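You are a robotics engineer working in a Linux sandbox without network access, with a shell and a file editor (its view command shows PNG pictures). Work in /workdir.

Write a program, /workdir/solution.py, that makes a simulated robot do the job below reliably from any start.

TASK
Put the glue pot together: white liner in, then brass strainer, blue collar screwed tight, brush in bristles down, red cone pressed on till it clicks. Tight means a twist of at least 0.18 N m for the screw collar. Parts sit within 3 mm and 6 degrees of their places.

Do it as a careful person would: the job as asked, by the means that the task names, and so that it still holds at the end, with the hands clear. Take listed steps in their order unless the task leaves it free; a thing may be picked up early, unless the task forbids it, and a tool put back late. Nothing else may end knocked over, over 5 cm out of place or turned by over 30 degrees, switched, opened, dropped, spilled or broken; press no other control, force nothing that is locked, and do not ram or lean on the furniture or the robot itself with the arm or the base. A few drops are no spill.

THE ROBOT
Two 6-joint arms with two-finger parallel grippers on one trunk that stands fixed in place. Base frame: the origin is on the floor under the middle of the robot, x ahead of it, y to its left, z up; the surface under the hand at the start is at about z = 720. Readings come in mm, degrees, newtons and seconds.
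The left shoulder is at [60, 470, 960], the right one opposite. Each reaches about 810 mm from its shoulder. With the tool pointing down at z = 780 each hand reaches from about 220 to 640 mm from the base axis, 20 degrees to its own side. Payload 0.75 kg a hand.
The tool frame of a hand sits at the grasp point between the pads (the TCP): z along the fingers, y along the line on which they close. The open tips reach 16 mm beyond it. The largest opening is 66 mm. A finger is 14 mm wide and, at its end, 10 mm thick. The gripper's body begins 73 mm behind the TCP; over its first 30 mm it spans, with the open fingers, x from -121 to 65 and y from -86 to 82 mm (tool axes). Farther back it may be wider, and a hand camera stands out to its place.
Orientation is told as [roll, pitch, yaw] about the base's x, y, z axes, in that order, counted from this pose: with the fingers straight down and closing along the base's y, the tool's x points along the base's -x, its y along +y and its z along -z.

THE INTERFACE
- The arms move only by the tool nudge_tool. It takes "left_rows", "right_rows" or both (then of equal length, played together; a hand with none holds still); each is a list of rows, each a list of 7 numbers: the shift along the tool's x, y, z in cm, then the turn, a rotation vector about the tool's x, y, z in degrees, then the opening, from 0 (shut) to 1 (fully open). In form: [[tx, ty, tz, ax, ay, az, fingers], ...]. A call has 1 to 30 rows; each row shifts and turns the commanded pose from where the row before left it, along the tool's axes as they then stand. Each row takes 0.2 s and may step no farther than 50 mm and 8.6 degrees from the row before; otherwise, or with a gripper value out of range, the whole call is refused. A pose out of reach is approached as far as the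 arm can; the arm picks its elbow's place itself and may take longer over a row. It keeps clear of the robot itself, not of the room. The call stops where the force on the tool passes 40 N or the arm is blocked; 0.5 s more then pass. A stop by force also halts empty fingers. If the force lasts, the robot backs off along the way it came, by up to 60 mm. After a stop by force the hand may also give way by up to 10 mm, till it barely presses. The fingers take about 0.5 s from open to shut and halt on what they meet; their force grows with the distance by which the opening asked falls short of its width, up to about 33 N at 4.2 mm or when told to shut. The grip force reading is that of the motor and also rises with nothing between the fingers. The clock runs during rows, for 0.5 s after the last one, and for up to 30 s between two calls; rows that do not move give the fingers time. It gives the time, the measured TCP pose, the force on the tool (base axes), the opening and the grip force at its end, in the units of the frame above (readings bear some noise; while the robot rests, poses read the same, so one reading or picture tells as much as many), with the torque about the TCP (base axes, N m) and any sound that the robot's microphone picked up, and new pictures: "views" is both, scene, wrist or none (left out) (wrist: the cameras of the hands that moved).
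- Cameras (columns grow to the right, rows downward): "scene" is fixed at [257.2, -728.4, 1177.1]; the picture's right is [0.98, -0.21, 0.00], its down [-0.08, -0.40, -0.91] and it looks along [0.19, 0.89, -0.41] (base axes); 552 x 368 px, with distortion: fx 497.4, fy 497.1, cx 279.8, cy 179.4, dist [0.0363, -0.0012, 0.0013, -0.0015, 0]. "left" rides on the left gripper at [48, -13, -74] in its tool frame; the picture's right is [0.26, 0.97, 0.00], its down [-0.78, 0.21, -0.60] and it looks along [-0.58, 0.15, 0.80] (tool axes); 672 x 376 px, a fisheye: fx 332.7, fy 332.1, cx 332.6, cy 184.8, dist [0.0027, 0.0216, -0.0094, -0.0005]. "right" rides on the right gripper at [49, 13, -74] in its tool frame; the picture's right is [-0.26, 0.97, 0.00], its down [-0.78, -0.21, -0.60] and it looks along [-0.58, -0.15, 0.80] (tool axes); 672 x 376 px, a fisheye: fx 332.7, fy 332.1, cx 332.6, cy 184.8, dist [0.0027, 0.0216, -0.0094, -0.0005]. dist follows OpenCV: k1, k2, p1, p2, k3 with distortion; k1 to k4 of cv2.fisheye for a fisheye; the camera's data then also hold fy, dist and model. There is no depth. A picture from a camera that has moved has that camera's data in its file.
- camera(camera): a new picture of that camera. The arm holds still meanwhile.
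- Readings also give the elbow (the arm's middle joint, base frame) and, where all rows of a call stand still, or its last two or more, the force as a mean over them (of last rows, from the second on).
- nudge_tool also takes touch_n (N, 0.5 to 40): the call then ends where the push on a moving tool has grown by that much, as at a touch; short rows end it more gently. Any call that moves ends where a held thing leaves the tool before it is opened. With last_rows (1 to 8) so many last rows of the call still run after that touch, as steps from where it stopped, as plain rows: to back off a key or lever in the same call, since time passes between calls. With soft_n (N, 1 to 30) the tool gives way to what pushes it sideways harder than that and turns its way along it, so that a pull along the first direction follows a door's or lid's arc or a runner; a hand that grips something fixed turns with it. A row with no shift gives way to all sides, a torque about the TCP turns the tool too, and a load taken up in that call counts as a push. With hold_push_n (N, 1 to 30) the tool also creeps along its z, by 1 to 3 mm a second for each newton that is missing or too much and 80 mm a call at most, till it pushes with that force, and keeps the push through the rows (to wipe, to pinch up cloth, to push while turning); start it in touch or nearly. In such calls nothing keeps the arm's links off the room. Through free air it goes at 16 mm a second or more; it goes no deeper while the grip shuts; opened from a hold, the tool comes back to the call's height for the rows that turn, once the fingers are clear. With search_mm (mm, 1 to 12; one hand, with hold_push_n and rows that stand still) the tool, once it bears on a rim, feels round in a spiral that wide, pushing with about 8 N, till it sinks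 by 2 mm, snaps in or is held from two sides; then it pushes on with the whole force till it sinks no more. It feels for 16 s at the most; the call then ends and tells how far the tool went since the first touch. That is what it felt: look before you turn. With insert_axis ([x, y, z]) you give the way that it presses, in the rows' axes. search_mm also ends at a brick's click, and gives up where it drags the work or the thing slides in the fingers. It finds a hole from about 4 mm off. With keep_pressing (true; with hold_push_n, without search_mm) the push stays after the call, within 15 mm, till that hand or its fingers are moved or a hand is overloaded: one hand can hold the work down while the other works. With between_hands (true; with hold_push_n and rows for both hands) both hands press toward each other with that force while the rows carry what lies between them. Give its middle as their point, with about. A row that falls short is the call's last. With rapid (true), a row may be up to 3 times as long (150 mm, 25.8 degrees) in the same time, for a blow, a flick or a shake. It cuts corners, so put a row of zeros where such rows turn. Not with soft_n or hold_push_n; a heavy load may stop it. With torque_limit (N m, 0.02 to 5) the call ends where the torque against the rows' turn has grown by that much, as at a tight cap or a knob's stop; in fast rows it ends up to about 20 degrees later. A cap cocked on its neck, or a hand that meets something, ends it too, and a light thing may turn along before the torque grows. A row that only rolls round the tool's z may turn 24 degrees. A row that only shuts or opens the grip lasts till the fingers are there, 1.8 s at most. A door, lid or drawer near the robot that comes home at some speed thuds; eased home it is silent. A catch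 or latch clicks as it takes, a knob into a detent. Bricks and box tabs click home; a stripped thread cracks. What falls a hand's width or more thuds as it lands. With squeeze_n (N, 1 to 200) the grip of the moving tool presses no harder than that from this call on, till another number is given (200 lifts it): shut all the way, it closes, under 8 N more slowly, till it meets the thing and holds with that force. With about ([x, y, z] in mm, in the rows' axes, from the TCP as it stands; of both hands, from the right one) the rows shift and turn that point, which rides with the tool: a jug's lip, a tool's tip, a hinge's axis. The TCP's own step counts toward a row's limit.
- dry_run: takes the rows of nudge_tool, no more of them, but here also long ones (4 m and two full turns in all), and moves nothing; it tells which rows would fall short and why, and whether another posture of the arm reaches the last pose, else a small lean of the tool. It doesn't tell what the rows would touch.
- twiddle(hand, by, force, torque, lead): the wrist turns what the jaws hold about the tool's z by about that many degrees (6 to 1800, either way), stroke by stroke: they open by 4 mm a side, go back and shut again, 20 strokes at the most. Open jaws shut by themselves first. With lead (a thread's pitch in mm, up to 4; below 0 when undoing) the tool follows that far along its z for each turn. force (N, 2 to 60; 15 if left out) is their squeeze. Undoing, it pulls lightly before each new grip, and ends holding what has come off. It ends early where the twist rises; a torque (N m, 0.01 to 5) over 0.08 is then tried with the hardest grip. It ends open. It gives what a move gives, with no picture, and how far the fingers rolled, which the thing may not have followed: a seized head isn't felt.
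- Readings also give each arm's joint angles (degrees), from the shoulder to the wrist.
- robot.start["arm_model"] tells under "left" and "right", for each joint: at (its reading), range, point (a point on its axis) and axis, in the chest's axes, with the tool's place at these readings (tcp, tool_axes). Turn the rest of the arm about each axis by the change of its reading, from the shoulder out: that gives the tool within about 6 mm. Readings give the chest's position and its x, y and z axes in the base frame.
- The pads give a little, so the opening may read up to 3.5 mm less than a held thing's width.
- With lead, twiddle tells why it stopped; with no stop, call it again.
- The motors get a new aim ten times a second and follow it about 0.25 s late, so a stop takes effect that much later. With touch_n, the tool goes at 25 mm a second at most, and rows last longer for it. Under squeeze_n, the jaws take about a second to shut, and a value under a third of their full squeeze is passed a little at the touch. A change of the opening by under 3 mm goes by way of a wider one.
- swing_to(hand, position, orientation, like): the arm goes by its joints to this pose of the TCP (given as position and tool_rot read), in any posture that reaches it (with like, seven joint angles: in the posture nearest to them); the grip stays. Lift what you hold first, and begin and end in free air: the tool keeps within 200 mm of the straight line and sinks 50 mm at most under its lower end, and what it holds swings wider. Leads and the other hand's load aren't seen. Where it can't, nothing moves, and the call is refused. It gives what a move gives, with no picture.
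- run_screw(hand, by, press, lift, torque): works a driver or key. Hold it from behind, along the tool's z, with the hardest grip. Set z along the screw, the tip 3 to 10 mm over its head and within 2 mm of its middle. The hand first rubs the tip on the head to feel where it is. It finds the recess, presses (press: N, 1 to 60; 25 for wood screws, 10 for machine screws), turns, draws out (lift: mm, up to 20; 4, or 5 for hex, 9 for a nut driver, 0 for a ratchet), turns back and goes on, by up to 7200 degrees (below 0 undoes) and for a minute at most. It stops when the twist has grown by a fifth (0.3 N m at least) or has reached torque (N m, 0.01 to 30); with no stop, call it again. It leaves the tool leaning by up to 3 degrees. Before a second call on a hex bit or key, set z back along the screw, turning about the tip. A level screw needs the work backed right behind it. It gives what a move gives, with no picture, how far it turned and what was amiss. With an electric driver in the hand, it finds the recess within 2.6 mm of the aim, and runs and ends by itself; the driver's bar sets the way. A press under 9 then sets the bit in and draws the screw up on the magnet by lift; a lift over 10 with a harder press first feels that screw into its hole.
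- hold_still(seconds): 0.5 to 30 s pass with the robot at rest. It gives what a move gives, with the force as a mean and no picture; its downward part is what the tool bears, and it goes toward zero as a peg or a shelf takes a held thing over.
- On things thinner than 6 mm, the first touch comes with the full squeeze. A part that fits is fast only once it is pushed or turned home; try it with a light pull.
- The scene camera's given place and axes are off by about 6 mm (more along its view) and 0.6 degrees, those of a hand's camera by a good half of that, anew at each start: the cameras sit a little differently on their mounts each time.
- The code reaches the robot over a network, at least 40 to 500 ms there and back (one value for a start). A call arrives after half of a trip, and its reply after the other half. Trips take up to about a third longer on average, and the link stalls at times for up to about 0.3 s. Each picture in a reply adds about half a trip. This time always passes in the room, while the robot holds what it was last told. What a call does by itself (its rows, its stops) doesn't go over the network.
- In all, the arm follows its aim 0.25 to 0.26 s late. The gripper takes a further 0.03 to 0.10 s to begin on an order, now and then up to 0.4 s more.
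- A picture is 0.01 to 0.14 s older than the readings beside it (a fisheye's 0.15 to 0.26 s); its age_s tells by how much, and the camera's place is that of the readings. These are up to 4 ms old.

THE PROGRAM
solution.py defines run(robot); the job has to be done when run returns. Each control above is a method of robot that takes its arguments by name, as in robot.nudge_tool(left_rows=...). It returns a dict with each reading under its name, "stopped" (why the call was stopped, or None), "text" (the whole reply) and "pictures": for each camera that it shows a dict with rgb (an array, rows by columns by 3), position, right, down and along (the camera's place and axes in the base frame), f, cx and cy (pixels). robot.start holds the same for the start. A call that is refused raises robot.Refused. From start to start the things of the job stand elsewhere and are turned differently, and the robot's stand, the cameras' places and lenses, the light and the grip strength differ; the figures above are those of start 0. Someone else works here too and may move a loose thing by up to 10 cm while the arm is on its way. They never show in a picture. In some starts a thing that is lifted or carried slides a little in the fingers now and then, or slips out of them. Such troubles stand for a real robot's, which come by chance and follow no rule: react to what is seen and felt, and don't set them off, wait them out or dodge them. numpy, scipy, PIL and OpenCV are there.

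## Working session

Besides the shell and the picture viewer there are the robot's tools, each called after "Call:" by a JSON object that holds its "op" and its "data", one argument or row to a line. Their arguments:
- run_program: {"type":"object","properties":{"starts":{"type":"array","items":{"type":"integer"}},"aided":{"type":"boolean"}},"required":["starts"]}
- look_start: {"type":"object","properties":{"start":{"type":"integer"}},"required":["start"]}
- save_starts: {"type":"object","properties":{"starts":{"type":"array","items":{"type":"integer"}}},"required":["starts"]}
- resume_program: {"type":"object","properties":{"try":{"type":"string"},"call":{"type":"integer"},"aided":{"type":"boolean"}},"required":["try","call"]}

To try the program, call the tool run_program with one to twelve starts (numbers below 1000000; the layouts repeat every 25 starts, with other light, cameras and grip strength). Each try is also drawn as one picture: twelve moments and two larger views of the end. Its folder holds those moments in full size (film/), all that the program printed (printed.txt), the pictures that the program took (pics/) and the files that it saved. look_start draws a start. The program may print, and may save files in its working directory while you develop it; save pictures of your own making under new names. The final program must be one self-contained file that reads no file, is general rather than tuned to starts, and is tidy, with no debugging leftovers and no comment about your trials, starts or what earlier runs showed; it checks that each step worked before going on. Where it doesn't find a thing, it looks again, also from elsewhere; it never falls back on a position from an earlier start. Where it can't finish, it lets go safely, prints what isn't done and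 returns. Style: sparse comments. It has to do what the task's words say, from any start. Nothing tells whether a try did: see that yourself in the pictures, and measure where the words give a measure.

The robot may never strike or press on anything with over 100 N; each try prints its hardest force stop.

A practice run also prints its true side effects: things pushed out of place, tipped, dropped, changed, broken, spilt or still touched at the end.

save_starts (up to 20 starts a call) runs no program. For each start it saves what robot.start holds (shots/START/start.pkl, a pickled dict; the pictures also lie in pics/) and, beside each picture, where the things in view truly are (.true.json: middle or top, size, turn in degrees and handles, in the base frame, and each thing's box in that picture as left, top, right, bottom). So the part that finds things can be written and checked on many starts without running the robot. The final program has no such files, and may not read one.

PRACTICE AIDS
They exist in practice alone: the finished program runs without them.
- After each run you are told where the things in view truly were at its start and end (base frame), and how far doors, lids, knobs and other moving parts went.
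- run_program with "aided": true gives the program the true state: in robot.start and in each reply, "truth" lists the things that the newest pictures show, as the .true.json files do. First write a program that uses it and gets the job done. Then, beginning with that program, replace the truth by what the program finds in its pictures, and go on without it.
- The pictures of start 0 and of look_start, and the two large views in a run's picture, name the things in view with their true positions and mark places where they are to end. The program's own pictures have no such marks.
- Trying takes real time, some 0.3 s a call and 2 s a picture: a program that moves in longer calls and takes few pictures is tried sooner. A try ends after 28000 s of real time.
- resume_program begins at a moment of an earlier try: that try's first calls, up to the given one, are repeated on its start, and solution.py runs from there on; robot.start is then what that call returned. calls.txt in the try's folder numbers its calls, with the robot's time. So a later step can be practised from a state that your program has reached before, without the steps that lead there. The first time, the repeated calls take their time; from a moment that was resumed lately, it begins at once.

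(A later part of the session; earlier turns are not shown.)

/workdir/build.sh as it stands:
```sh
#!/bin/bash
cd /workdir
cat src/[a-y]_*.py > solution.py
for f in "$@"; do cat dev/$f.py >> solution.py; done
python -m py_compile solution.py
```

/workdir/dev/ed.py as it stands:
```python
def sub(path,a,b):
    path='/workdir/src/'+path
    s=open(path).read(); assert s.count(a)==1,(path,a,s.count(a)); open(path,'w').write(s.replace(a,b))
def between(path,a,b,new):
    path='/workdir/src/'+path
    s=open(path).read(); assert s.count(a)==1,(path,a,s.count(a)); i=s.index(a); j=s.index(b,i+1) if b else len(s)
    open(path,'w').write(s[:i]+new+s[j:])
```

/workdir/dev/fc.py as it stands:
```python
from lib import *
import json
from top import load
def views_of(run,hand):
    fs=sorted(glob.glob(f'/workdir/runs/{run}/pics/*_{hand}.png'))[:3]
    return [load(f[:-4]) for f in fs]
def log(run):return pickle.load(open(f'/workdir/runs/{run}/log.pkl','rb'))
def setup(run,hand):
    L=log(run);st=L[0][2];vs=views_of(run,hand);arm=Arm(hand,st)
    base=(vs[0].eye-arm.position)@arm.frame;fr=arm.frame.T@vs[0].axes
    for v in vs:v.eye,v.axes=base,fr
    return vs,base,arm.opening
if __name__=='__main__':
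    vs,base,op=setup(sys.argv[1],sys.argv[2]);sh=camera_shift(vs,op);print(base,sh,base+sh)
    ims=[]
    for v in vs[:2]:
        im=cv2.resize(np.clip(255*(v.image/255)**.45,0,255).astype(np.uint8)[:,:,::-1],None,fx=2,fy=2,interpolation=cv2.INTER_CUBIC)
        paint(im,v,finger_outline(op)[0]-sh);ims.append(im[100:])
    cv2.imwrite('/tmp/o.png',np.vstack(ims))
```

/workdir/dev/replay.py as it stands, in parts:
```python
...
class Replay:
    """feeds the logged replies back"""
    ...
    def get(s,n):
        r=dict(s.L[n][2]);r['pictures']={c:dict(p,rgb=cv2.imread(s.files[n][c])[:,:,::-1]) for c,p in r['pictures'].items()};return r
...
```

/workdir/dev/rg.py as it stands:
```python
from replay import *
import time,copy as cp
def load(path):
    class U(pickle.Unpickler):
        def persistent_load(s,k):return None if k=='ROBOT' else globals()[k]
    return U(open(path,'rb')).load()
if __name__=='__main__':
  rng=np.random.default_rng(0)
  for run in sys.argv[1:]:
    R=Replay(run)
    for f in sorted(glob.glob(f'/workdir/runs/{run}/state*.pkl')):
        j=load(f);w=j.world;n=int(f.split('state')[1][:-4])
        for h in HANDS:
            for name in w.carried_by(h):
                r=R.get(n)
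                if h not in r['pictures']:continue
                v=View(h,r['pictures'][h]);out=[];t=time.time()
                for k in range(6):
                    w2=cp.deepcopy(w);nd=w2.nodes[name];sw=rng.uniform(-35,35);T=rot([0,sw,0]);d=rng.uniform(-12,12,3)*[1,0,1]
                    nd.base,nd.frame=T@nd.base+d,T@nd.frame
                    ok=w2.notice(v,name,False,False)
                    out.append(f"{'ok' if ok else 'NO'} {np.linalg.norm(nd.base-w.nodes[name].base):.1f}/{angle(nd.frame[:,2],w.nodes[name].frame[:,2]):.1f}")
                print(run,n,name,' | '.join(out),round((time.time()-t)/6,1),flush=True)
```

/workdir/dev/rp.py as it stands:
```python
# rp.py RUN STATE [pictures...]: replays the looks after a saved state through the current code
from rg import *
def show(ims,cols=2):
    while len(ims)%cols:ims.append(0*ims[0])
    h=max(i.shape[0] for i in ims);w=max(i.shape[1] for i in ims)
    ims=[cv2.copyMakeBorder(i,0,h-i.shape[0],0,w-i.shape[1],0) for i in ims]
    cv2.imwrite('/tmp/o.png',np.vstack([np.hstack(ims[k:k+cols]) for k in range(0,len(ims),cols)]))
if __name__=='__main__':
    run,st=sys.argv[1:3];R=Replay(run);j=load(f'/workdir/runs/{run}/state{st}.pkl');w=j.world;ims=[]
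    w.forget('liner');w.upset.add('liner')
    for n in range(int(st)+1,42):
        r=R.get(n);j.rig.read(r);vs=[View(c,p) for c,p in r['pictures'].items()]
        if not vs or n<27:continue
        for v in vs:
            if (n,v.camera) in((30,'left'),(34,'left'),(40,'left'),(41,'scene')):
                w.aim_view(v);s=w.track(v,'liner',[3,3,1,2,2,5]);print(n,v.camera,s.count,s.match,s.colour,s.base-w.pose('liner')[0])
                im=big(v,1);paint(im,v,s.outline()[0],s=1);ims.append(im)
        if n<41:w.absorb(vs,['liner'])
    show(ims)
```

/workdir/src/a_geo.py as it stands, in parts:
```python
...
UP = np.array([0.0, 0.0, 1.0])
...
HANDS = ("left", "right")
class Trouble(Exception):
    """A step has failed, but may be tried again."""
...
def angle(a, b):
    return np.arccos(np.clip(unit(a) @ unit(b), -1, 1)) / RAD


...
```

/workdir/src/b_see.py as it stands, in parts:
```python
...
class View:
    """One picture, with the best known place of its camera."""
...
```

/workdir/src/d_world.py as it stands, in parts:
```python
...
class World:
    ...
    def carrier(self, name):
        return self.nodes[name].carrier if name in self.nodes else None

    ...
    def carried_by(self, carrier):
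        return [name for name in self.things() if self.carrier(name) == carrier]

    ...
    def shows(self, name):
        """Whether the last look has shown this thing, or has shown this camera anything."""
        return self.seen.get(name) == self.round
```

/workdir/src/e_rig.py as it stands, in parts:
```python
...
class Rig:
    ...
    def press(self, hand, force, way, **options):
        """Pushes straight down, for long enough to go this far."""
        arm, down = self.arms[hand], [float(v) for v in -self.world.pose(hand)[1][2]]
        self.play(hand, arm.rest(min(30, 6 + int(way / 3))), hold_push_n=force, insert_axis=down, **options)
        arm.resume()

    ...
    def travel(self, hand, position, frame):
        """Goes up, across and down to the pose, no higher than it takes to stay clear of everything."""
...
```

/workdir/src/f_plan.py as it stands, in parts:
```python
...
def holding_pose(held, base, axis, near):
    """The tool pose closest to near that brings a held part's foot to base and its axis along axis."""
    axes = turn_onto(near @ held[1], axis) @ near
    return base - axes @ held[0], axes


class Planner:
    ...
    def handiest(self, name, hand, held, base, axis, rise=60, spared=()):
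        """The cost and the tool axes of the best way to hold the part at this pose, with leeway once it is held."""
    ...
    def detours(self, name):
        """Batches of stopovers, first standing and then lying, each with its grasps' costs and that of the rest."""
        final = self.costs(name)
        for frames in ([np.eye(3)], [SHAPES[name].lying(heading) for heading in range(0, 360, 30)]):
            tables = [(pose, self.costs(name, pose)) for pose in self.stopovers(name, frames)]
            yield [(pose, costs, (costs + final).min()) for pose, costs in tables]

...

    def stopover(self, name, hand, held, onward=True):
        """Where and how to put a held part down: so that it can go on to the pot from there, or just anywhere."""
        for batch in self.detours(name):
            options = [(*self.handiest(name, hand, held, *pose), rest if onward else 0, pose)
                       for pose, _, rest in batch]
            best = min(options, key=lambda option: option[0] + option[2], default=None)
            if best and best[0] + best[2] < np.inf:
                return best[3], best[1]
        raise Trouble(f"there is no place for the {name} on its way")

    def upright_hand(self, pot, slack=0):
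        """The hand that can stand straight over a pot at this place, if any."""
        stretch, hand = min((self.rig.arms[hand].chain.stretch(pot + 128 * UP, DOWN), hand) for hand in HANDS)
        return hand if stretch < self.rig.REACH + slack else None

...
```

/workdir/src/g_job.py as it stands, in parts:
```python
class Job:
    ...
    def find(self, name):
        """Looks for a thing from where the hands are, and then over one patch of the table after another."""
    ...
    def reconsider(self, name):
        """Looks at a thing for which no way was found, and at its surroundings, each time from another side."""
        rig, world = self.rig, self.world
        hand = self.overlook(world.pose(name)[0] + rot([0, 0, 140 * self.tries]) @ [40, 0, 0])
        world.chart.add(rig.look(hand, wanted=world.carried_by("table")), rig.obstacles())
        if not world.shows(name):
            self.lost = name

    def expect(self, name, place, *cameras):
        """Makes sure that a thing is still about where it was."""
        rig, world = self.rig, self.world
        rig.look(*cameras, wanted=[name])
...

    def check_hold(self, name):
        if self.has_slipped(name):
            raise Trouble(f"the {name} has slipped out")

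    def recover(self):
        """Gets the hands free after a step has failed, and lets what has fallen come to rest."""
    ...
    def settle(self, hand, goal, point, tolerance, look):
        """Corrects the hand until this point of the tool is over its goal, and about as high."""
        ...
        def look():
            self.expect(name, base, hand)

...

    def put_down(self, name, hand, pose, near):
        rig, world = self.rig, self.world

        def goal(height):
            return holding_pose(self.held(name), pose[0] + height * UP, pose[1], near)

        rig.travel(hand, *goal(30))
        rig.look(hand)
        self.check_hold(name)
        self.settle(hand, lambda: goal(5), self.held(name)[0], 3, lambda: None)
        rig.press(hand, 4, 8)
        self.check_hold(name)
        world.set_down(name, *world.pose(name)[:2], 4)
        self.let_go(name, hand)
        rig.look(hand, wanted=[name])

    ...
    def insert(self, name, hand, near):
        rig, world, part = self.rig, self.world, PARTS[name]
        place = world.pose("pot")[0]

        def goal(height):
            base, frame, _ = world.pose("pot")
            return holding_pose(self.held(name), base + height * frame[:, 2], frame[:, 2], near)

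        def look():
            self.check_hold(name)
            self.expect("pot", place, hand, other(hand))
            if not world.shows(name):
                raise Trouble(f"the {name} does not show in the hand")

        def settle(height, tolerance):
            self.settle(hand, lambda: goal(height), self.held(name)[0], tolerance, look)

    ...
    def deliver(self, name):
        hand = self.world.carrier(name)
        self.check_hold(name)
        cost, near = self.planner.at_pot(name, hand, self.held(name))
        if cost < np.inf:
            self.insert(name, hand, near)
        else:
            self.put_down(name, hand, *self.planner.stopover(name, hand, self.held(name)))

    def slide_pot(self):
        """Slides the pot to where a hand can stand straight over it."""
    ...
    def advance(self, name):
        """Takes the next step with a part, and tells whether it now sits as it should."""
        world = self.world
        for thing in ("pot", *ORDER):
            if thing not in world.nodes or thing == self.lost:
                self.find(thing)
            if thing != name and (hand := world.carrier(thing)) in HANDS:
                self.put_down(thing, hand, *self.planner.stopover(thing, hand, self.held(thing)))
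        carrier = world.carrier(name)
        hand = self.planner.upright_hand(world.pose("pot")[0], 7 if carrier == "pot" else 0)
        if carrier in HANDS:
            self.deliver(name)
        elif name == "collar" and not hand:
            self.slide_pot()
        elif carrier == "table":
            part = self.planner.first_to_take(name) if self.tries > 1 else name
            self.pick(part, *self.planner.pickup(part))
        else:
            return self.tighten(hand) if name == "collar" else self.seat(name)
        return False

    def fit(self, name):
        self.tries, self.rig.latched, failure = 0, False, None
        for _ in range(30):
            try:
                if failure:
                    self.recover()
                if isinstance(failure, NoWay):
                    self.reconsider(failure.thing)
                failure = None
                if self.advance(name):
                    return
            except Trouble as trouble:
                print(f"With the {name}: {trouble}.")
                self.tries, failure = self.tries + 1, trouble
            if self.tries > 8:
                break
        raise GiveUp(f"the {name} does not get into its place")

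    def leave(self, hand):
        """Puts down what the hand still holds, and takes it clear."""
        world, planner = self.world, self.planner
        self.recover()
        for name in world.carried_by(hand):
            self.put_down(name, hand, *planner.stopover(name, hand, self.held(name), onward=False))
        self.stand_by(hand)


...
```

```bash
cd /workdir && grep -n "DROP cone" -A 22 runs/034_start81/debug.txt | cut -c1-260; tail -n 22 runs/034_start81/debug.txt | cut -c1-220; cat dev/z_drop.py
```

```text
470:DROP cone at [464.7 -46.6 912.6]
471-#231 t687.2 nudge r n2  p[464.2 -35.1 931.6] F[-6.5 -5.7 -0.7] Tz0.06 op47.1/0.0 ['heard: thud']
472-#232 t688.4 nudge r n2  p[463.4 -34.2 931.9] F[-6.1 -5.7 -0.2] Tz0.05 op0.3/19.1 
473-With the cone: dropped on purpose.
474-#233 t694.4 nudge r n25  p[464.5 -33.7 931.9] F[-4.8 -4.3  0.3] Tz0.05 op65.6/0.1 
475-STEP find cone
476-    see #234 s:con(40,0.86,0.5) l:pot(106,0.71,0.9) l:col(101,0.86,2.2) l:bru(48,0.93,2.6) l:con(45,0.60,2.0) l:hol(80,0.79,2.6) r:pot(215,0.88,1.8) r:col(114,0.90,1.9) r:bru(65,0.88,1.1) r:hol(149,0.88,0.9) s:pot(97,0.80,1.1) s:col(58,0.94,0.4) s:bru(35,0
477-        pot*[406.1  85.2 722.2][-0.2 -0.1] T[-3.   2.8 -1.7]t0y-106 | bru*[405.   85.8 753.5][-0.2  0. ] at[-1.   0.6 31.3] T[-2.8  3.2 -1.2]t0y-37 | con*[ 458.9 -275.7  745.1][-10.1 -55.1] T[ 2.1  0.6 -1.3]t101y174
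478-PLAN cone right grasp (60, None) cost 82 heading -100
479-STEP pick cone right
480-#235 t706.9 nudge r n30  p[ 476.2 -254.9  826.6] F[ 8.1  2.8 -4.1] Tz0.18 op61.6/0.0 
481-#236 t710.5 nudge r n15  p[ 439.4 -339.6  795.2] F[ 5.8  0.8 -4.7] Tz0.07 op61.6/0.0 
482-    see #237 STRAY3.6 r:con(160,0.93,3.6) r:con(135,0.95,1.2)
483-        pot?[406.2  85.3 722.5][-0.2 -0.1] T[-3.1  2.8 -2. ]t0y-106 | bru?[405.1  85.9 753.8][-0.2  0. ] at[-1.   0.6 31.3] T[-2.9  3.1 -1.5]t0y-37 | con*[ 459.8 -277.3  745.9][ -9.5 -55.6] T[ 0.8  2.5 -3. ]t101y174
484-#238 t718.6 nudge r n12  p[ 453.7 -297.7  784.5] F[-6.  -0.7  3.6] Tz0.13 op61.6/0.1 
485-    miss [2.8 3.8 0.3]
486-#239 t721.0 nudge r n9  p[ 451.3 -298.7  781. ] F[-3.3 -0.5  3.9] Tz0.13 op61.6/0.0 
487-    miss [0.4 0.3 0.4]
488-    see #240 STRAY1.6 r:con(153,0.98,1.6) r:con(153,0.98,0.7)
489-        pot?[406.1  85.2 722.4][-0.2 -0.1] T[-3.   2.8 -1.9]t0y-106 | bru?[405.   85.8 753.7][-0.2  0. ] at[-1.   0.6 31.3] T[-2.8  3.2 -1.4]t0y-37 | con*[ 459.3 -277.   745.7][ -9.5 -55.6] T[ 1.3  2.2 -2.7]t101y174
490-    miss [0.9 0.5 0.4]
491-#241 t728.0 nudge r n9  p[ 450.1 -297.7  739.4] F[-4.  -0.3  3.8] Tz0.12 op61.6/0.0 
492-    see #242 STRAY1.3 r:con(218,0.99,1.3) r:con(218,0.99,0.5)
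        pot*[409.6  89.9 722.4][-0.1 -0.1] T[-6.5 -1.9 -1.9]t0y-106 | bru*[408.6  90.  753.6][-0.4  0.7] at[-0.9  0.1 31.2] T[-6.3 -1.7 -1.3]t0y-37 | con?[408.   89.4 897.5][-0.2 -0.2] in[16.1  0.2 14.5][-49.6  -1.1 -28.
    see #270 UNSETTLE l:col(104,0.91,0.5) l:bru(49,0.94,1.9) l:hol(81,0.81,1.2) s:pot(94,0.81,0.7) s:col(59,0.93,1.0) s:bru(31,0.80,1.4) s:hol(64,0.84,1.2)
        pot*[410.2  90.6 722.4][-0.1 -0.1] T[-7.1 -2.5 -1.9]t0y-106 | bru*[409.2  90.6 753.6][-0.4  0.8] at[-0.9  0.1 31.2] T[-6.9 -2.4 -1.3]t0y-37 | con?[407.6  89.1 895.7][-0.1 -0.1] in[16.1  0.2 14.5][-49.6  -1.1 -28.
With the cone: the cone does not show in the hand.
Giving up: the cone does not get into its place.
STEP put_down cone right
#271 t849.1 nudge r n30  p[ 392.  -283.1  943.4] F[ 9.8  5.7 -1.7] Tz0.01 op40.0/23.8 
#272 t852.2 nudge r n13  p[ 395.4 -283.8  774.7] F[-11.   -6.1  16.3] Tz-0.04 op40.0/23.8 
    see #273 r:con(302,0.78,40.6)
        pot?[410.2  90.6 722.4][-0.1 -0.1] T[-7.1 -2.5 -1.9]t0y-106 | bru?[409.2  90.6 753.6][-0.4  0.8] at[-0.9  0.1 31.2] T[-6.9 -2.4 -1.3]t0y-37 | con*[ 381.  -293.7  776.3][23.  12.8] in[ 8.5 -0.3 12.5][-53.2   0.9  
#274 t860.9 nudge r n30  p[ 372.2 -290.5  766.4] F[-5.4 -7.2 20.7] Tz-0.16 op40.5/24.6 
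#275 t861.9 nudge r n2  p[ 370.5 -289.7  757.7] F[-2.1 -3.8 11.8] Tz-0.09 op40.1/23.6 
    miss [2.6 3.8 0.3]
    miss [2.6 3.8 0.3]
#276 t864.1 nudge r n8 hold_p=4 p[ 370.3 -288.7  757.8] F[ 0.1 -0.9  6.4] Tz-0.05 op40.1/23.6 
#277 t865.2 nudge r n2  p[ 369.1 -288.4  755.9] F[0.4 0.1 2.9] Tz0.08 op61.7/0.0 
#278 t867.7 nudge r n9  p[ 367.5 -289.3  800.5] F[-1.1 -0.2 -4.9] Tz0.01 op61.7/0.1 
    see #279 STRAY0.5 r:con(270,0.77,0.5) r:con(269,0.77,0.2)
        pot?[410.2  90.6 722.4][-0.1 -0.1] T[-7.1 -2.5 -1.9]t0y-106 | bru?[409.2  90.6 753.6][-0.4  0.8] at[-0.9  0.1 31.2] T[-6.9 -2.4 -1.3]t0y-37 | con*[ 363.4 -298.9  745.5][49.2 27.2] T[-5.4 -2.4 -2. ]t101y-58
#280 t875.8 nudge r n14  p[ 351.6 -372.   981.6] F[ 0.   0.9 -4.8] Tz-0.11 op61.7/0.0 
Not done: cone.
real 1343 cpu 299 calls 280


def _experiment(robot):
    rng = np.random.default_rng(int(abs(robot.start['left_position'][0] * 1000 + robot.start['right_position'][1] * 10)) + SEED)
    todo = set(DROPS)
    travel, follow, state = Rig.travel, Rig.follow, {}

    def my_travel(self, hand, *a):
        held = self.world.carried_by(hand)
        state['drop'] = held[0] if held and held[0] in todo else None
        try:
            return travel(self, hand, *a)
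        finally:
            state['drop'] = None

    def my_follow(self, hand, path):
        name = state.get('drop')
        if not name:
            return follow(self, hand, path)
        todo.discard(name)
        k = max(1, int(len(path) * rng.uniform(*SHARE)))
        follow(self, hand, path[:k])
        print('DROP', name, 'at', self.world.pose(name)[0])
        self.grip(hand, self.arms[hand].opening + 6)
        self.grip(hand, 0)
        raise Trouble('dropped on purpose')
    Rig.travel, Rig.follow = my_travel, my_follow
    _run(robot)


SEED, SHARE, DROPS = 1, (0.08, 0.75), ORDER
```

```bash
cd /workdir && sed -n 275,310p src/d_world.py; sed -n 1,100p src/e_rig.py; cat src/c_arm.py
```

```text
            self.loosen(name, [10, 10, 0, 0, 0, 0])

    def absorb(self, views, wanted=()):
        """Takes in what the views show. Where several things seem to have moved at once, the camera is off."""
        self.round += 1
        for name in self.carried_by("table"):
            self.loosen(name, [0.1, 0.1, 0, 0, 0, 0])
        for name in wanted:
            if name in self.upset and self.carrier(name) in (None, "table"):
                self.seek(views, name)
        for view in views:
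            strays = []
            for name in sorted(SHAPES, key=lambda name: self.carrier(name) not in HANDS):
                sighting, carrier = self.locate(view, name, name in wanted), self.carrier(name)
                if not sighting:
                    continue
                observe = self.measure(sighting)
                if not carrier:
                    self.relocate(sighting, observe)
                elif carrier != "table":
                    self.accept(sighting, observe, *([SETTLED] if carrier == "pot" else [SLID, SWUNG]))
                elif not self.accept(sighting, observe) and sighting.sure():
                    strays.append((sighting, observe))
            if len(strays) > 1:
                self.unsettle()
            for stray in sorted(strays, key=lambda stray: self.surprise(stray[1])):
                self.relocate(*stray)

    def shows(self, name):
        """Whether the last look has shown this thing, or has shown this camera anything."""
        return self.seen.get(name) == self.round


def leaning(heading, tilt):
    """Tool axes with the fingers down, leant by tilt towards the heading."""
    return rot([0, 0, heading]) @ rot([0, -tilt, 0]) @ DOWN


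def eased(count):
    return (1 - np.cos(np.pi * np.arange(1, count + 1) / count)) / 2


class Rig:
    """Moves the hands by their true poses and keeps the world up to date."""
    REACH = 592

    def __init__(self, robot):
        self.robot = robot
        self.arms = {hand: Arm(hand, robot.start) for hand in HANDS}
        self.world = World(self.arms, robot.start)
        self.latched = False

    def read(self, reply):
        for hand, arm in self.arms.items():
            position, frame = arm.position, arm.frame
            arm.read(reply)
            self.world.moved(hand, np.linalg.norm(np.r_[arm.position - position, 3 * rotvec(frame.T @ arm.frame)]))
        for word in re.findall(r"\w+", " ".join(re.findall(r"heard:(.*)", reply["text"]))):
            self.latched = word in ("snap", "click") or (self.latched and word != "pop")

    def pictures(self, *cameras):
        hands = [hand for hand in HANDS if hand in cameras]
        views = "wrist" if "scene" not in cameras else "both" if hands else "scene"
        rows = {hand + "_rows": self.arms[hand].rest(1) for hand in hands or HANDS}
        reply = self.robot.nudge_tool(views=views, **rows)
        self.read(reply)
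        return [View(camera, reply["pictures"][camera]) for camera in cameras]

    def look(self, *cameras, wanted=()):
        views = self.pictures(*cameras)
        self.world.absorb(views, wanted)
        return views

    def play(self, hand, rows, **options):
        """Plays the rows, and returns why they were cut short, if they were."""
        for first in range(0, len(rows), 30):
            reply = self.robot.nudge_tool(**{hand + "_rows": rows[first:first + 30]}, **options)
            self.read(reply)
            if reply["stopped"] or "out of reach" in reply["text"]:
                self.arms[hand].resume()
                return reply["stopped"] or "out of reach"
        return None

    def follow(self, hand, path):
        arm = self.arms[hand]
        stop = self.play(hand, arm.follow(path) + arm.rest(1))
        if stop:
            raise Trouble(stop)

    def grip(self, hand, opening):
        arm = self.arms[hand]
        arm.grip = float(np.clip(opening / 66, 0, 1))
        self.play(hand, arm.rest(2))

    def line(self, hand, start, end, pace, q):
        """Joint angles along the straight way between two poses."""
        shift, turn = end[0] - start[0], rotvec(end[1] @ start[1].T)
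        path = []
        for share in eased(1 + int(1.5 * np.linalg.norm(np.r_[shift, 5 * turn]) / pace)):
            frame = rot(share * turn) @ start[1]
            q = self.world.joints_for(hand, self.within_reach(hand, start[0] + share * shift, frame), frame, q)
            path.append(q)
        return path

    def within_reach(self, hand, position, frame):
        chain = self.arms[hand].chain
        out = position + frame @ chain.wrist - chain.shoulder
        excess = np.hypot(*out[:2]) - np.sqrt(max((self.REACH + 8) ** 2 - out[2] ** 2, 0))
        return position - max(excess, 0) * unit(out * [1, 1, 0])

    def shift(self, hand, position, frame, pace=8):
        self.follow(hand, self.line(hand, self.world.pose(hand)[:2], (position, frame), pace, self.arms[hand].q))

    def rise(self, hand, height):
        position, frame, _ = self.world.pose(hand)
        self.shift(hand, position + height * UP, frame, 12)

    def hop(self, hand, position, frame):
        """Comes down on the pose from above, each joint from the same side every time, so that its play is taken up."""
        world, q = self.world, self.arms[hand].q
        end = world.joints_for(hand, position, frame, q)
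        descent = end - world.joints_for(hand, self.within_reach(hand, position + 18 * UP, frame), frame, end)
        top = end - np.where(descent < -0.1, -1, 1) * np.maximum(np.abs(descent), 0.45)
        count = 3 + int(np.abs(top - q).max() / 3)
        self.follow(hand, [*(q + eased(count)[:, None] * (top - q)), *(top + eased(4)[:, None] * (end - top))])

    def press(self, hand, force, way, **options):
        """Pushes straight down, for long enough to go this far."""
        arm, down = self.arms[hand], [float(v) for v in -self.world.pose(hand)[1][2]]
        self.play(hand, arm.rest(min(30, 6 + int(way / 3))), hold_push_n=force, insert_axis=down, **options)
        arm.resume()

    def roll(self, hand, turn, pace, **options):
class Arm:
    """One arm's readings and its command, which has to lead the joints by their friction."""
    SLACK = np.array([0.12, 0.0, 0.45, 0.13, 0.22, 0.15])
    STILL = np.array([0.02, 0.05, 0.05, 0.08, 0.06, 0.3])

    def __init__(self, hand, start):
        self.hand = hand
        self.chain = Chain(start["arm_model"][hand], np.array(start["chest position"]))
        self.side = np.sign(self.chain.shoulder[1])
        self.read(start)
        self.grip = 1.0
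        self.resume()

    def read(self, reply):
        self.position = np.array(reply[self.hand + "_position"], float)
        self.frame = tool_frame(reply[self.hand + "_tool_rot"])
        self.twist = float(reply[self.hand + "_wrist_torque"][2])
        self.opening = float(reply[self.hand + "_opening"])
        rough = np.array(reply[self.hand + "_joint angles"], float)[Chain.USED]
        self.q = self.chain.inverse(self.position, self.frame, rough)[0]

    def lead(self, q, sense):
        lead = self.SLACK * sense
        lead[1] = 0.68 * abs(self.chain.weight_moments(q)[1]) * (sense[1] - 1)
        return lead

    def resume(self):
        """After a stop the command lies where the arm is, with no lead on any joint."""
        self.aim, self.sense = self.q, np.eye(6)[1]

    def follow(self, path):
        """Rows that bring the joints along the path. A lag that the lead leaves is kept."""
        rows, last, rest = [], self.q, self.aim - self.q - self.lead(self.q, self.sense)
        for q in path:
            moving = np.abs(q - last) > self.STILL
            sense = np.where(moving, np.sign(q - last), self.sense)
            if not rows and (sense != self.sense).any():
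                rows += self.rows_to(last + self.lead(last, sense) + rest)
            self.sense, last = sense, np.where(moving, q, last)
            if moving.any():
                rows += self.rows_to(last + self.lead(last, sense) + rest)
        return rows

    def rows_to(self, aim):
        position, frame, _ = self.chain.forward(self.aim)
        end, turn, _ = self.chain.forward(aim)
        count = 1 + int(max(np.linalg.norm(end - position) / 40, np.linalg.norm(rotvec(frame.T @ turn)) / 7.5))
        rows = []
        for q in np.linspace(self.aim, aim, count + 1)[1:]:
            end, turn, _ = self.chain.forward(q)
            rows.append([*map(float, np.r_[(end - position) @ frame / 10, rotvec(frame.T @ turn)]), self.grip])
            position, frame = end, turn
        self.aim = aim
        return rows

    def rest(self, count):
        return [[0.0] * 6 + [self.grip]] * count
```

```bash
cd /workdir && sed -n 492,540p runs/034_start81/debug.txt | cut -c1-330; ls runs/034_start81/pics | tail -n 40 | tr '\n' ' '
```

```text
    see #242 STRAY1.3 r:con(218,0.99,1.3) r:con(218,0.99,0.5)
        pot?[406.   85.1 722.3][-0.2 -0.1] T[-2.9  3.  -1.8]t0y-106 | bru?[404.9  85.7 753.6][-0.2  0. ] at[-1.   0.6 31.3] T[-2.7  3.3 -1.4]t0y-37 | con*[ 459.  -277.1  745.6][ -9.5 -55.6] T[ 1.6  2.3 -2.6]t101y174
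    miss [1.  0.7 0. ]
    miss [1.  0.7 0. ]
#243 t733.9 nudge r n2  p[ 451.1 -297.6  738.8] F[-5.8  0.   3.7] Tz-0.14 op39.7/23.9 
#244 t735.7 nudge r n6  p[ 447.4 -298.9  760.6] F[ 5.9  1.2 -6.3] Tz-0.12 op39.7/23.7 
    see #245 r:con(206,0.98,1.6)
        pot?[406.   85.1 722.4][-0.2 -0.1] T[-2.9  3.  -1.9]t0y-106 | bru?[404.9  85.7 753.6][-0.2  0. ] at[-1.   0.6 31.3] T[-2.7  3.3 -1.4]t0y-37 | con*[ 456.  -278.6  766.5][-11.  -55.4] in[16.1  0.2 14.5][-49.6  -1.1 -28.7] T[ 1.4  2.7 -2.7]t100y172
  STATE 245
STEP insert cone right
#246 t743.5 nudge r n30  p[ 474.9 -101.2  949. ] F[-7.2 -5.1  1.1] Tz0.07 op40.1/24.0 
#247 t748.1 nudge r n20  p[401.   82.9 913.9] F[2.3 0.9 2.3] Tz0.2 op40.1/23.8 
    see #248 l:pot(106,0.64,0.9) l:col(101,0.86,2.0) l:bru(48,0.94,3.0) l:hol(80,0.75,1.9)
        pot*[405.8  85.2 722.3][-0.2 -0.1] T[-2.7  2.8 -1.8]t0y-106 | bru*[404.8  85.8 753.5][-0.2  0.1] at[-1.   0.6 31.2] T[-2.5  3.1 -1.3]t0y-37 | con?[406.2  83.4 901.2][-1.1  0.2] in[16.1  0.2 14.5][-49.6  -1.1 -28.7] pot[  0.4  -1.8 178.9] T[-6.7 24.4 -4.2]t52y2
    see #249 UNSETTLE l:pot(111,0.70,1.0) l:col(122,0.79,1.8) l:bru(49,0.92,2.4) l:hol(81,0.70,2.4) s:pot(99,0.83,0.6) s:col(59,0.91,0.8) s:bru(30,0.89,2.0) s:hol(64,0.84,1.5)
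        pot*[405.4  88.2 722.3][-0.2 -0.1] T[-2.3 -0.2 -1.8]t0y-106 | bru*[404.3  88.8 753.5][-0.2  0.1] at[-1.   0.6 31.2] T[-2.1  0.1 -1.3]t0y-37 | con?[406.   83.4 900.1][-1.1  0.3] in[16.1  0.2 14.5][-49.6  -1.1 -28.7] pot[  0.7  -4.9 177.8] T[-7.5 24.5 -4.1]t52y2
With the cone: the cone does not show in the hand.
STEP insert cone right
#250 t755.8 nudge r n7  p[400.2  87.6 909.4] F[1.4 0.9 2.5] Tz0.15 op40.1/23.9 
    see #251 l:pot(103,0.71,2.0) l:col(103,0.86,1.7) l:bru(48,0.97,2.5) l:hol(80,0.77,1.8)
        pot*[405.7  88.7 722.3][-0.2 -0.1] T[-2.6 -0.7 -1.8]t0y-106 | bru*[404.6  89.2 753.5][-0.2  0.2] at[-1.   0.5 31.2] T[-2.3 -0.4 -1.3]t0y-37 | con?[405.1  88.4 897.1][-0.  -0.1] in[16.1  0.2 14.5][-49.6  -1.1 -28.7] pot[ -0.6  -0.4 174.7] T[-7.1 24.7 -4.1]t52y2
    see #252 UNSETTLE l:pot(105,0.72,0.7) l:col(122,0.79,2.3) l:bru(49,0.93,2.5) l:hol(81,0.71,1.9) s:pot(97,0.81,0.4) s:col(60,0.91,0.7) s:bru(31,0.79,1.1) s:hol(64,0.84,1.3)
        pot*[406.1  88.4 722.3][-0.2 -0.1] T[-3.  -0.3 -1.8]t0y-106 | bru*[405.   88.8 753.5][-0.3  0.3] at[-1.   0.5 31.2] T[-2.7 -0.1 -1.3]t0y-37 | con?[404.7  88.  896. ][0.1 0. ] in[16.1  0.2 14.5][-49.6  -1.1 -28.7] pot[ -1.4  -0.4 173.7] T[-6.8 25.  -4. ]t52y2
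With the cone: the cone does not show in the hand.
STEP insert cone right
#253 t764.4 nudge r n8  p[402.4  86.9 911.3] F[1.7 1.3 2.2] Tz0.2 op40.1/24.0 
    see #254 l:pot(105,0.70,0.7) l:col(101,0.86,1.4) l:bru(48,0.94,2.1) l:hol(80,0.79,0.9)
        pot*[406.3  89.1 722.3][-0.2 -0.1] T[-3.2 -1.  -1.8]t0y-106 | bru*[405.3  89.5 753.5][-0.3  0.3] at[-1.   0.4 31.2] T[-3.  -0.8 -1.3]t0y-37 | con?[407.3  87.6 899.1][-0.3 -0.4] in[16.1  0.2 14.5][-49.6  -1.1 -28.7] pot[  1.   -1.5 176.8] T[-7.2 24.6 -4.1]t51y2
    see #255 UNSETTLE l:pot(105,0.74,0.6) l:col(122,0.77,2.0) l:bru(48,0.94,2.3) l:hol(80,0.78,1.4) s:pot(97,0.82,0.4) s:col(59,0.93,0.8) s:bru(29,0.78,0.9) s:hol(64,0.85,1.1)
        pot*[406.3  88.7 722.3][-0.2 -0.1] T[-3.2 -0.7 -1.8]t0y-106 | bru*[405.2  89.1 753.5][-0.3  0.3] at[-1.   0.4 31.2] T[-2.9 -0.5 -1.3]t0y-37 | con?[407.2  86.5 894.5][-0.2  0.2] in[16.1  0.2 14.5][-49.6  -1.1 -28.7] pot[  0.9  -2.2 172.2] T[-7.1 25.4 -4.5]t52y2
With the cone: the cone does not show in the hand.
STEP insert cone right
#256 t773.0 nudge r n8  p[400.9  88.9 912.3] F[2.7 0.8 1.9] Tz0.19 op40.1/24.3 
    see #257 l:pot(104,0.71,0.9) l:col(103,0.88,1.4) l:bru(48,0.91,2.1) l:hol(80,0.77,1.3)
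        pot*[406.7  89.3 722.3][-0.1 -0.1] T[-3.6 -1.3 -1.8]t0y-106 | bru*[405.6  89.7 753.5][-0.3  0.4] at[-1.   0.4 31.2] T[-3.3 -1.1 -1.3]t0y-37 | con?[405.5  89.6 899.8][-0.1 -0.4] in[16.1  0.2 14.5][-49.6  -1.1 -28.7] pot[ -1.1   0.2 177.4] T[-7.5 24.6 -3.8]t51y2
    see #258 UNSETTLE l:pot(105,0.70,0.7) l:col(122,0.79,1.6) l:bru(49,0.91,2.1) l:hol(81,0.81,2.2) s:pot(96,0.78,0.3) s:col(56,0.93,0.8) s:bru(31,0.80,1.3) s:hol(64,0.84,1.1)
        pot*[408.1  88.4 722.3][-0.2 -0.1] T[-5.  -0.3 -1.8]t0y-106 | bru*[407.   88.7 753.5][-0.3  0.5] at[-1.   0.4 31.2] T[-4.7 -0.1 -1.3]t0y-37 | con?[405.1  89.5 898.8][-0.1 -0.3] in[16.1  0.2 14.5][-49.6  -1.1 -28.7] pot[ -2.9   1.1 176.5] T[-7.1 24.7 -4.8]t51y2
With the cone: the cone does not show in the hand.
STEP insert cone right
#259 t781.3 nudge r n8  p[404.5  86.7 909.2] F[0.3 1.1 2.1] Tz-0.06 op40.1/23.7 
    see #260 l:pot(100,0.73,2.3) l:col(104,0.89,2.0) l:bru(48,0.91,2.0) l:hol(80,0.77,1.4)
        pot*[408.3  87.8 722.3][-0.1 -0.1] T[-5.2  0.2 -1.8]t0y-106 | bru*[407.3  88.1 753.5][-0.3  0.5] at[-1.   0.3 31.2] T[-5.   0.4 -1.3]t0y-37 | con?[409.4  87.2 896.8][-0.3  0. ] in[16.1  0.2 14.5][-49.6  -1.1 -28.7] pot[  1.   -0.7 174.5] T[-7.2 24.8 -3.8]t52y2
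    see #261 UNSETTLE l:pot(102,0.74,0.9) l:col(123,0.78,2.7) l:bru(48,0.93,2.5) l:hol(80,0.76,1.1) s:pot(93,0.80,0.8) s:col(59,0.93,1.0) s:bru(29,0.79,1.3) s:hol(64,0.85,1.1)
        pot*[407.6  87.7 722.3][-0.1 -0.1] T[-4.5  0.4 -1.8]t0y-106 | bru*[406.5  87.9 753.6][-0.3  0.5] at[-1.   0.3 31.2] T[-4.2  0.5 -1.3]t0y-37 | con?[409.1  86.7 895.7][-0.2  0.2] in[16.1  0.2 14.5][-49.6  -1.1 -28.7] pot[  1.5  -1.  173.4] T[-7.  25.2 -4.7]t52y2
With the cone: the cone does not show in the hand.
STEP insert cone right
#262 t790.2 nudge r n8  p[400.2  88.1 908.7] F[-3.4 -3.3  0.5] Tz0.06 op40.1/24.3 
    see #263 l:pot(105,0.74,2.7) l:col(101,0.89,1.9) l:bru(48,0.95,2.3) l:hol(81,0.79,1.5)
        pot*[408.1  88.3 722.3][-0.1 -0.1] T[-5.  -0.2 -1.8]t0y-106 | bru*[407.   88.5 753.6][-0.3  0.6] at[-1.   0.3 31.2] T[-4.7 -0.  -1.3]t0y-37 | con?[405.1  88.9 896.7][-0.1 -0.2] in[16.1  0.2 14.5][-49.6  -1.1 -28.7] pot[ -3.    0.6 174.4] T[-7.  25.3 -4.7]t52y2
304_left.json 304_left.png 304_right.json 304_right.png 304_scene.json 304_scene.png 306_left.json 306_left.png 306_right.json 306_right.png 307_left.json 307_left.png 307_right.json 307_right.png 307_scene.json 307_scene.png 309_left.json 309_left.png 309_right.json 309_right.png 310_left.json 310_left.png 310_right.json 310_right.png 310_scene.json 310_scene.png 312_left.json 312_left.png 312_right.json 312_right.png 313_left.json 313_left.png 313_right.json 313_right.png 313_scene.json 313_scene.png 316_right.json 316_right.png 323_right.json 323_right.png 
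```

```bash
cd /workdir/dev && cat replay.py | head -60; cat > rp2.py <<'EOF'
from rp import *
R=Replay('034_start81');ims=[]
for n,c in((245,'right'),(248,'right'),(248,'left'),(273,'right')):
    r=R.get(n);ims.append(big(View(c,r['pictures'][c]),1))
show(ims)
EOF
OMP_NUM_THREADS=1 python rp2.py
```

```text
from fc import *
class Replay:
    """feeds the logged replies back"""
    Refused=RuntimeError
    def __init__(s,run):
        s.L=log(run);s.n=0;fs={c:iter(sorted(glob.glob(f'/workdir/runs/{run}/pics/*_{c}.png'))) for c in('left','right','scene')}
        s.files=[{c:next(fs[c]) for c in l[2]['pictures']} for l in s.L];s.start=s.get(0)
    def get(s,n):
        r=dict(s.L[n][2]);r['pictures']={c:dict(p,rgb=cv2.imread(s.files[n][c])[:,:,::-1]) for c,p in r['pictures'].items()};return r
def survey_world(run,upto=12):
    R=Replay(run);rig=Rig(R);w=rig.world;st=[View(c,R.start['pictures'][c]) for c in('scene','right','left')];w.absorb(st);kept=[st[0]]
    for n in range(1,upto+1):
        r=R.get(n);rig.read(r);vs=[View(c,p) for c,p in r['pictures'].items()]
        if vs:w.absorb(vs,SHAPES);kept+=vs
    st[0].eye,st[0].axes,_=w.pose('scene camera')
    return rig,kept
```

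View /tmp/o.png

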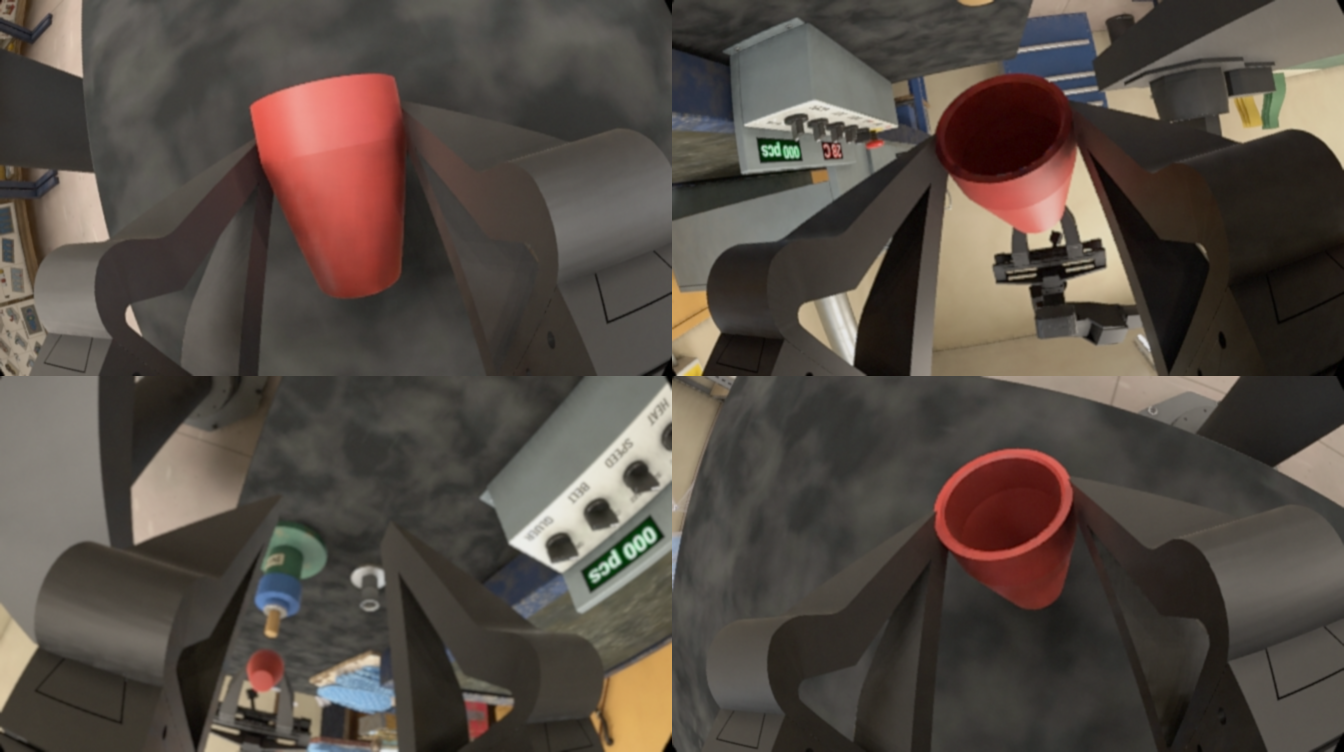

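```bash
cd /workdir && cp -r src bak/src_034 && cat dev/ed.py && cat dev/z_dev.py | head -120 && grep -h "^With\|^Giving\|^The .* hand" runs/02[5-9]*/printed.txt runs/03[01]*/printed.txt | sort | uniq -c | sort -rn
```

```text
def sub(path,a,b):
    path='/workdir/src/'+path
    s=open(path).read(); assert s.count(a)==1,(path,a,s.count(a)); open(path,'w').write(s.replace(a,b))
def between(path,a,b,new):
    path='/workdir/src/'+path
    s=open(path).read(); assert s.count(a)==1,(path,a,s.count(a)); i=s.index(a); j=s.index(b,i+1) if b else len(s)
    open(path,'w').write(s[:i]+new+s[j:])


# ---- development wrapper ----
import pickle, time, traceback, os, sys
cv2.setNumThreads(1)
np.set_printoptions(suppress=True, precision=1, linewidth=220)
_NAMES = {'glue pot': 'pot', 'liner': 'liner', 'strainer': 'strainer', 'pot brush': 'brush', 'screw collar': 'collar', 'cone cap': 'cone', 'brush holder': 'holder'}
_LOG = []
_T = {}
_OUT = open('debug.txt', 'w')
_print = print


def print(*a):
    _print(*a, file=_OUT, flush=True)
    if not str(a[0]).startswith(('#', '  ', 'cam ', 'PLAN', 'STEP')): _print(*a)


class _P(pickle.Pickler):
    def persistent_id(s, o):
        if isinstance(o, type) and globals().get(o.__name__) is o: return o.__name__
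        if isinstance(o, _Spy): return 'ROBOT'


def _save(job):
    start, job.start = job.start, None
    _P(open(f'state{len(_LOG) - 1}.pkl', 'wb')).dump(job)
    job.start = start
    print('  STATE', len(_LOG) - 1)


def _load(path, robot):
    class U(pickle.Unpickler):
        def persistent_load(s, k): return robot if k == 'ROBOT' else globals()[k]
    return U(open(path, 'rb')).load()


def _strip(r):
    r = dict(r)
    r['pictures'] = {c: {k: v for k, v in p.items() if k != 'rgb'} for c, p in (r.get('pictures') or {}).items()}
    return r


class _Spy:
    def __init__(s, robot):
        s.robot, s.start, s.Refused, s.n = robot, robot.start, robot.Refused, 0
        _LOG.append(('start', {}, _strip(robot.start)))

    def __getattr__(s, m):
        def call(**kw):
            r = getattr(s.robot, m)(**kw)
            s.n += 1
            _LOG.append((m, kw, _strip(r)))
            for t in r.get('truth') or []:
                if t['name'] in _NAMES: _T[_NAMES[t['name']]] = (s.n, t)
            extra = [l for l in r['text'].split('\n') if l and not l.startswith(('left_', 'right_', 'chest', 'time')) and 'joints allow' not in l and 'camera' not in l]
            if 'views' not in kw:
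                h = kw.get('hand') or ('left' if 'left_rows' in kw else 'right')
                opts = ' '.join(f'{k[:6]}={v}' for k, v in kw.items() if not k.endswith('_rows') and k not in ('hand', 'insert_axis'))
                print(f"#{s.n} t{r['time']} {m[:5]} {h[0]} n{len(kw.get(h + '_rows', []))} {opts or ''} p{np.array(r[h + '_position'])} F{np.array(r[h + '_wrist_force'])} Tz{r[h + '_wrist_torque'][2]} op{r[h + '_opening']}/{r[h + '_finger_force']} {extra or ''}")
            elif extra: print(f'#{s.n}', extra)
            return r
        return call


def _wrap(cls, name, before=None, after=None):
    f = getattr(cls, name)

    def g(self, *a, **k):
        if before: before(self, *a, **k)
        out = f(self, *a, **k)
        if after: after(self, out, *a, **k)
        return out
    setattr(cls, name, g)


_S = []
_wrap(World, 'accept', before=lambda w, s, o, *slacks: _S.append(f"{s.view.camera[0]}:{s.name[:3]}({s.count},{s.match:.2f},{w.surprise(o):.1f})"))
_wrap(World, 'unsettle', before=lambda w: _S.append('UNSETTLE'))
_wrap(World, 'relocate', before=lambda w, s, o: s.name in w.nodes and _S.append(f'STRAY{w.surprise(o):.1f}'))


def _after_absorb(w, out, views, wanted=()):
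    print('    see', f'#{len(_LOG) - 1}', ' '.join(_S)); _S.clear()
    line = []
    for n in w.things():
        node = w.nodes[n]
        b, f, _ = w.pose(n)
        if node.carrier in HANDS or n == 'pot' or n in wanted and len(wanted) < 3 or n in w.carried_by('pot')[-1:]:
            t = ''
            if n in _T and _T[n][0] == len(_LOG) - 1:
                tt = _T[n][1]; t = f" T{(np.array(tt['centre']) - b - f[:, 2] * SHAPES[n].height / 2)}t{tt['tilt']}y{tt['yaw']:.0f}"
            rel = ''
            if node.carrier in HANDS:
                rel = f" in{node.base}{node.frame[:, 2] / RAD}"
                if 'pot' in w.nodes and np.linalg.norm(b[:2] - w.pose('pot')[0][:2]) < 30: rel += f" pot{b - w.pose('pot')[0]}"
            if node.carrier == 'pot': rel = f" at{node.base}"
            line.append(f"{n[:3]}{'*' if w.shows(n) else '?'}{b}{f[:2, 2] / RAD}{rel}{t}")
    print('       ', ' | '.join(line))


_wrap(World, 'absorb', after=_after_absorb)
_wrap(World, 'see_fingers', before=lambda w, h, *a: print('cam before', w.nodes[h + ' camera'].base), after=lambda w, o, h, *a: print('cam after', w.nodes[h + ' camera'].base))
_wrap(Planner, 'choose', after=lambda j, out, n, c, *a, grasps=GRASPS: print('PLAN', n, out[0], 'grasp', grasps[c.argmin() % len(grasps)], 'cost', round(c.min()), 'heading', round(bearing(-out[2][:, 0]))))
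_wrap(Job, 'miss', after=lambda j, out, *a: print('    miss', np.array(out)))
_wrap(Job, 'seating', after=lambda j, out, n: print('    seating', n, np.array(out)))
for _m in 'find pick put_down insert slide_pot stroke push_home'.split():
    _wrap(Job, _m, before=lambda j, *a, _m=_m, **k: print('STEP', _m, *[x for x in a if isinstance(x, str)]))
_wrap(Job, 'advance', after=lambda j, *a, **k: _save(j))
_run = run


def run(robot):
    t0 = time.time()
    spy = _Spy(robot)
    try:
        globals().get('_experiment', _run)(spy)
    except Exception:
        print(traceback.format_exc())
    print('real', round(time.time() - t0), 'cpu', round(time.process_time()), 'calls', spy.n)
     42 With the liner: no hand can bring the liner to the pot.
      9 With the liner: the liner has moved.
      8 With the strainer: out of reach.
      8 With the liner: there is no place for the liner on its way.
      8 With the liner: dropped on purpose.
      6 Giving up: the liner does not get into its place.
      4 With the strainer: dropped on purpose.
      4 With the collar: the collar does not go in.
      4 With the collar: out of reach.
      3 With the collar: dropped on purpose.
      3 With the brush: out of reach.
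      2 With the strainer: the strainer does not go in.
      2 With the cone: dropped on purpose.
      2 With the collar: the collar has moved.
      2 With the brush: dropped on purpose.
      1 With the strainer: the strainer has slipped out.
      1 With the strainer: the strainer has moved.
      1 With the strainer: stopped in row 6 (right hand): the held thing left the tool; the commanded pose is now the measured one.
      1 With the strainer: stopped in row 6 (left hand): the held thing left the tool; the commanded pose is now the measured one.
      1 With the cone: the cone has moved.
      1 With the collar: the collar does not show in the hand.
      1 The left hand is not clear: there is no place for the liner on its way.
      1 Giving up: the strainer does not get into its place.
      1 Giving up: the collar does not get into its place.
      1 Giving up: out of reach.
```

```bash
cd /workdir/dev && cat > e50.py <<'EOF'
from ed import *
between('f_plan.py','    def stopover(self, name, hand, held, onward=True):','    def upright_hand','''    def stopover(self, name, hand, held):
        """Where and how to put a held part down: so that it can go on to the pot from there, or else just anywhere."""
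        best, dead_end = (np.inf, None, None), 1000
        for batch in self.detours(name):
            for pose, _, rest in batch:
                cost, near = self.handiest(name, hand, held, *pose)
                best = min(best, (cost + min(rest, dead_end), pose, near), key=lambda option: option[0])
            if best[0] < dead_end:
                break
        if best[0] == np.inf:
            raise Trouble(f"there is no place to put the {name} down")
        return best[1:]

''')
between('g_job.py','    def put_down(self, name, hand, pose, near):','        self.check_hold(name)\n        world.set_down','''    def put_down(self, name, hand):
        """Sets a held part down in a free place: by sight, or by feel if it does not show in the hand."""
        rig, world = self.rig, self.world

        def goal(height):
            return holding_pose(self.held(name), base + height * UP, axis, near)

        for _ in range(3):
            held = self.held(name)
            (base, axis), near = self.planner.stopover(name, hand, held)
            rig.travel(hand, *goal(50))
            rig.look(hand)
            self.check_hold(name)
            if not self.has_swung(name, held):
                break
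        if world.shows(name):
            self.settle(hand, lambda: goal(5), self.held(name)[0], 3, lambda: None)
        rig.press(hand, 4, 8 if world.shows(name) else 70)
''')
sub('g_job.py','''    def check_hold(self, name):''','''    def has_swung(self, name, held):
        return angle(held[1], self.held(name)[1]) > 15

    def check_hold(self, name):''')
sub('g_job.py','''        place = world.pose("pot")[0]

        def goal(height):
            base, frame, _ = world.pose("pot")''','''        place, held = world.pose("pot")[0], self.held(name)

        def goal(height):
            base, frame, _ = world.pose("pot")''')
sub('g_job.py','''            if not world.shows(name):
                raise Trouble(f"the {name} does not show in the hand")
''','''            if not world.shows(name):
                self.lost = name
                raise Trouble(f"the {name} does not show in the hand")
            if self.has_swung(name, held):
                raise Trouble(f"the {name} has swung in the fingers")
''')
sub('g_job.py','''            self.put_down(name, hand, *self.planner.stopover(name, hand, self.held(name)))

    def slide_pot''','''            self.put_down(name, hand)

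    def slide_pot''')
sub('g_job.py','''            if thing not in world.nodes or thing == self.lost:
                self.find(thing)
            if thing != name and (hand := world.carrier(thing)) in HANDS:
                self.put_down(thing, hand, *self.planner.stopover(thing, hand, self.held(thing)))
''','''            if (hand := world.carrier(thing)) in HANDS and (thing != name or thing == self.lost):
                self.put_down(thing, hand)
            if thing not in world.nodes or thing == self.lost:
                self.find(thing)
''')
sub('g_job.py','''        world, planner = self.world, self.planner
        self.recover()
        for name in world.carried_by(hand):
            self.put_down(name, hand, *planner.stopover(name, hand, self.held(name), onward=False))
''','''        self.recover()
        for name in self.world.carried_by(hand):
            self.put_down(name, hand)
''')
EOF
python e50.py && cd .. && ./build.sh && python dev/unused.py; grep -n "does not show in the hand" runs/0[23]*/printed.txt | grep -v "034_"
```

```text
unused def run
runs/022_start6/printed.txt:2:With the liner: the liner does not show in the hand.
runs/022_start6/printed.txt:8:With the liner: the liner does not show in the hand.
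runs/022_start6/printed.txt:9:With the liner: the liner does not show in the hand.
runs/025_start5/printed.txt:14:With the collar: the collar does not show in the hand.
```

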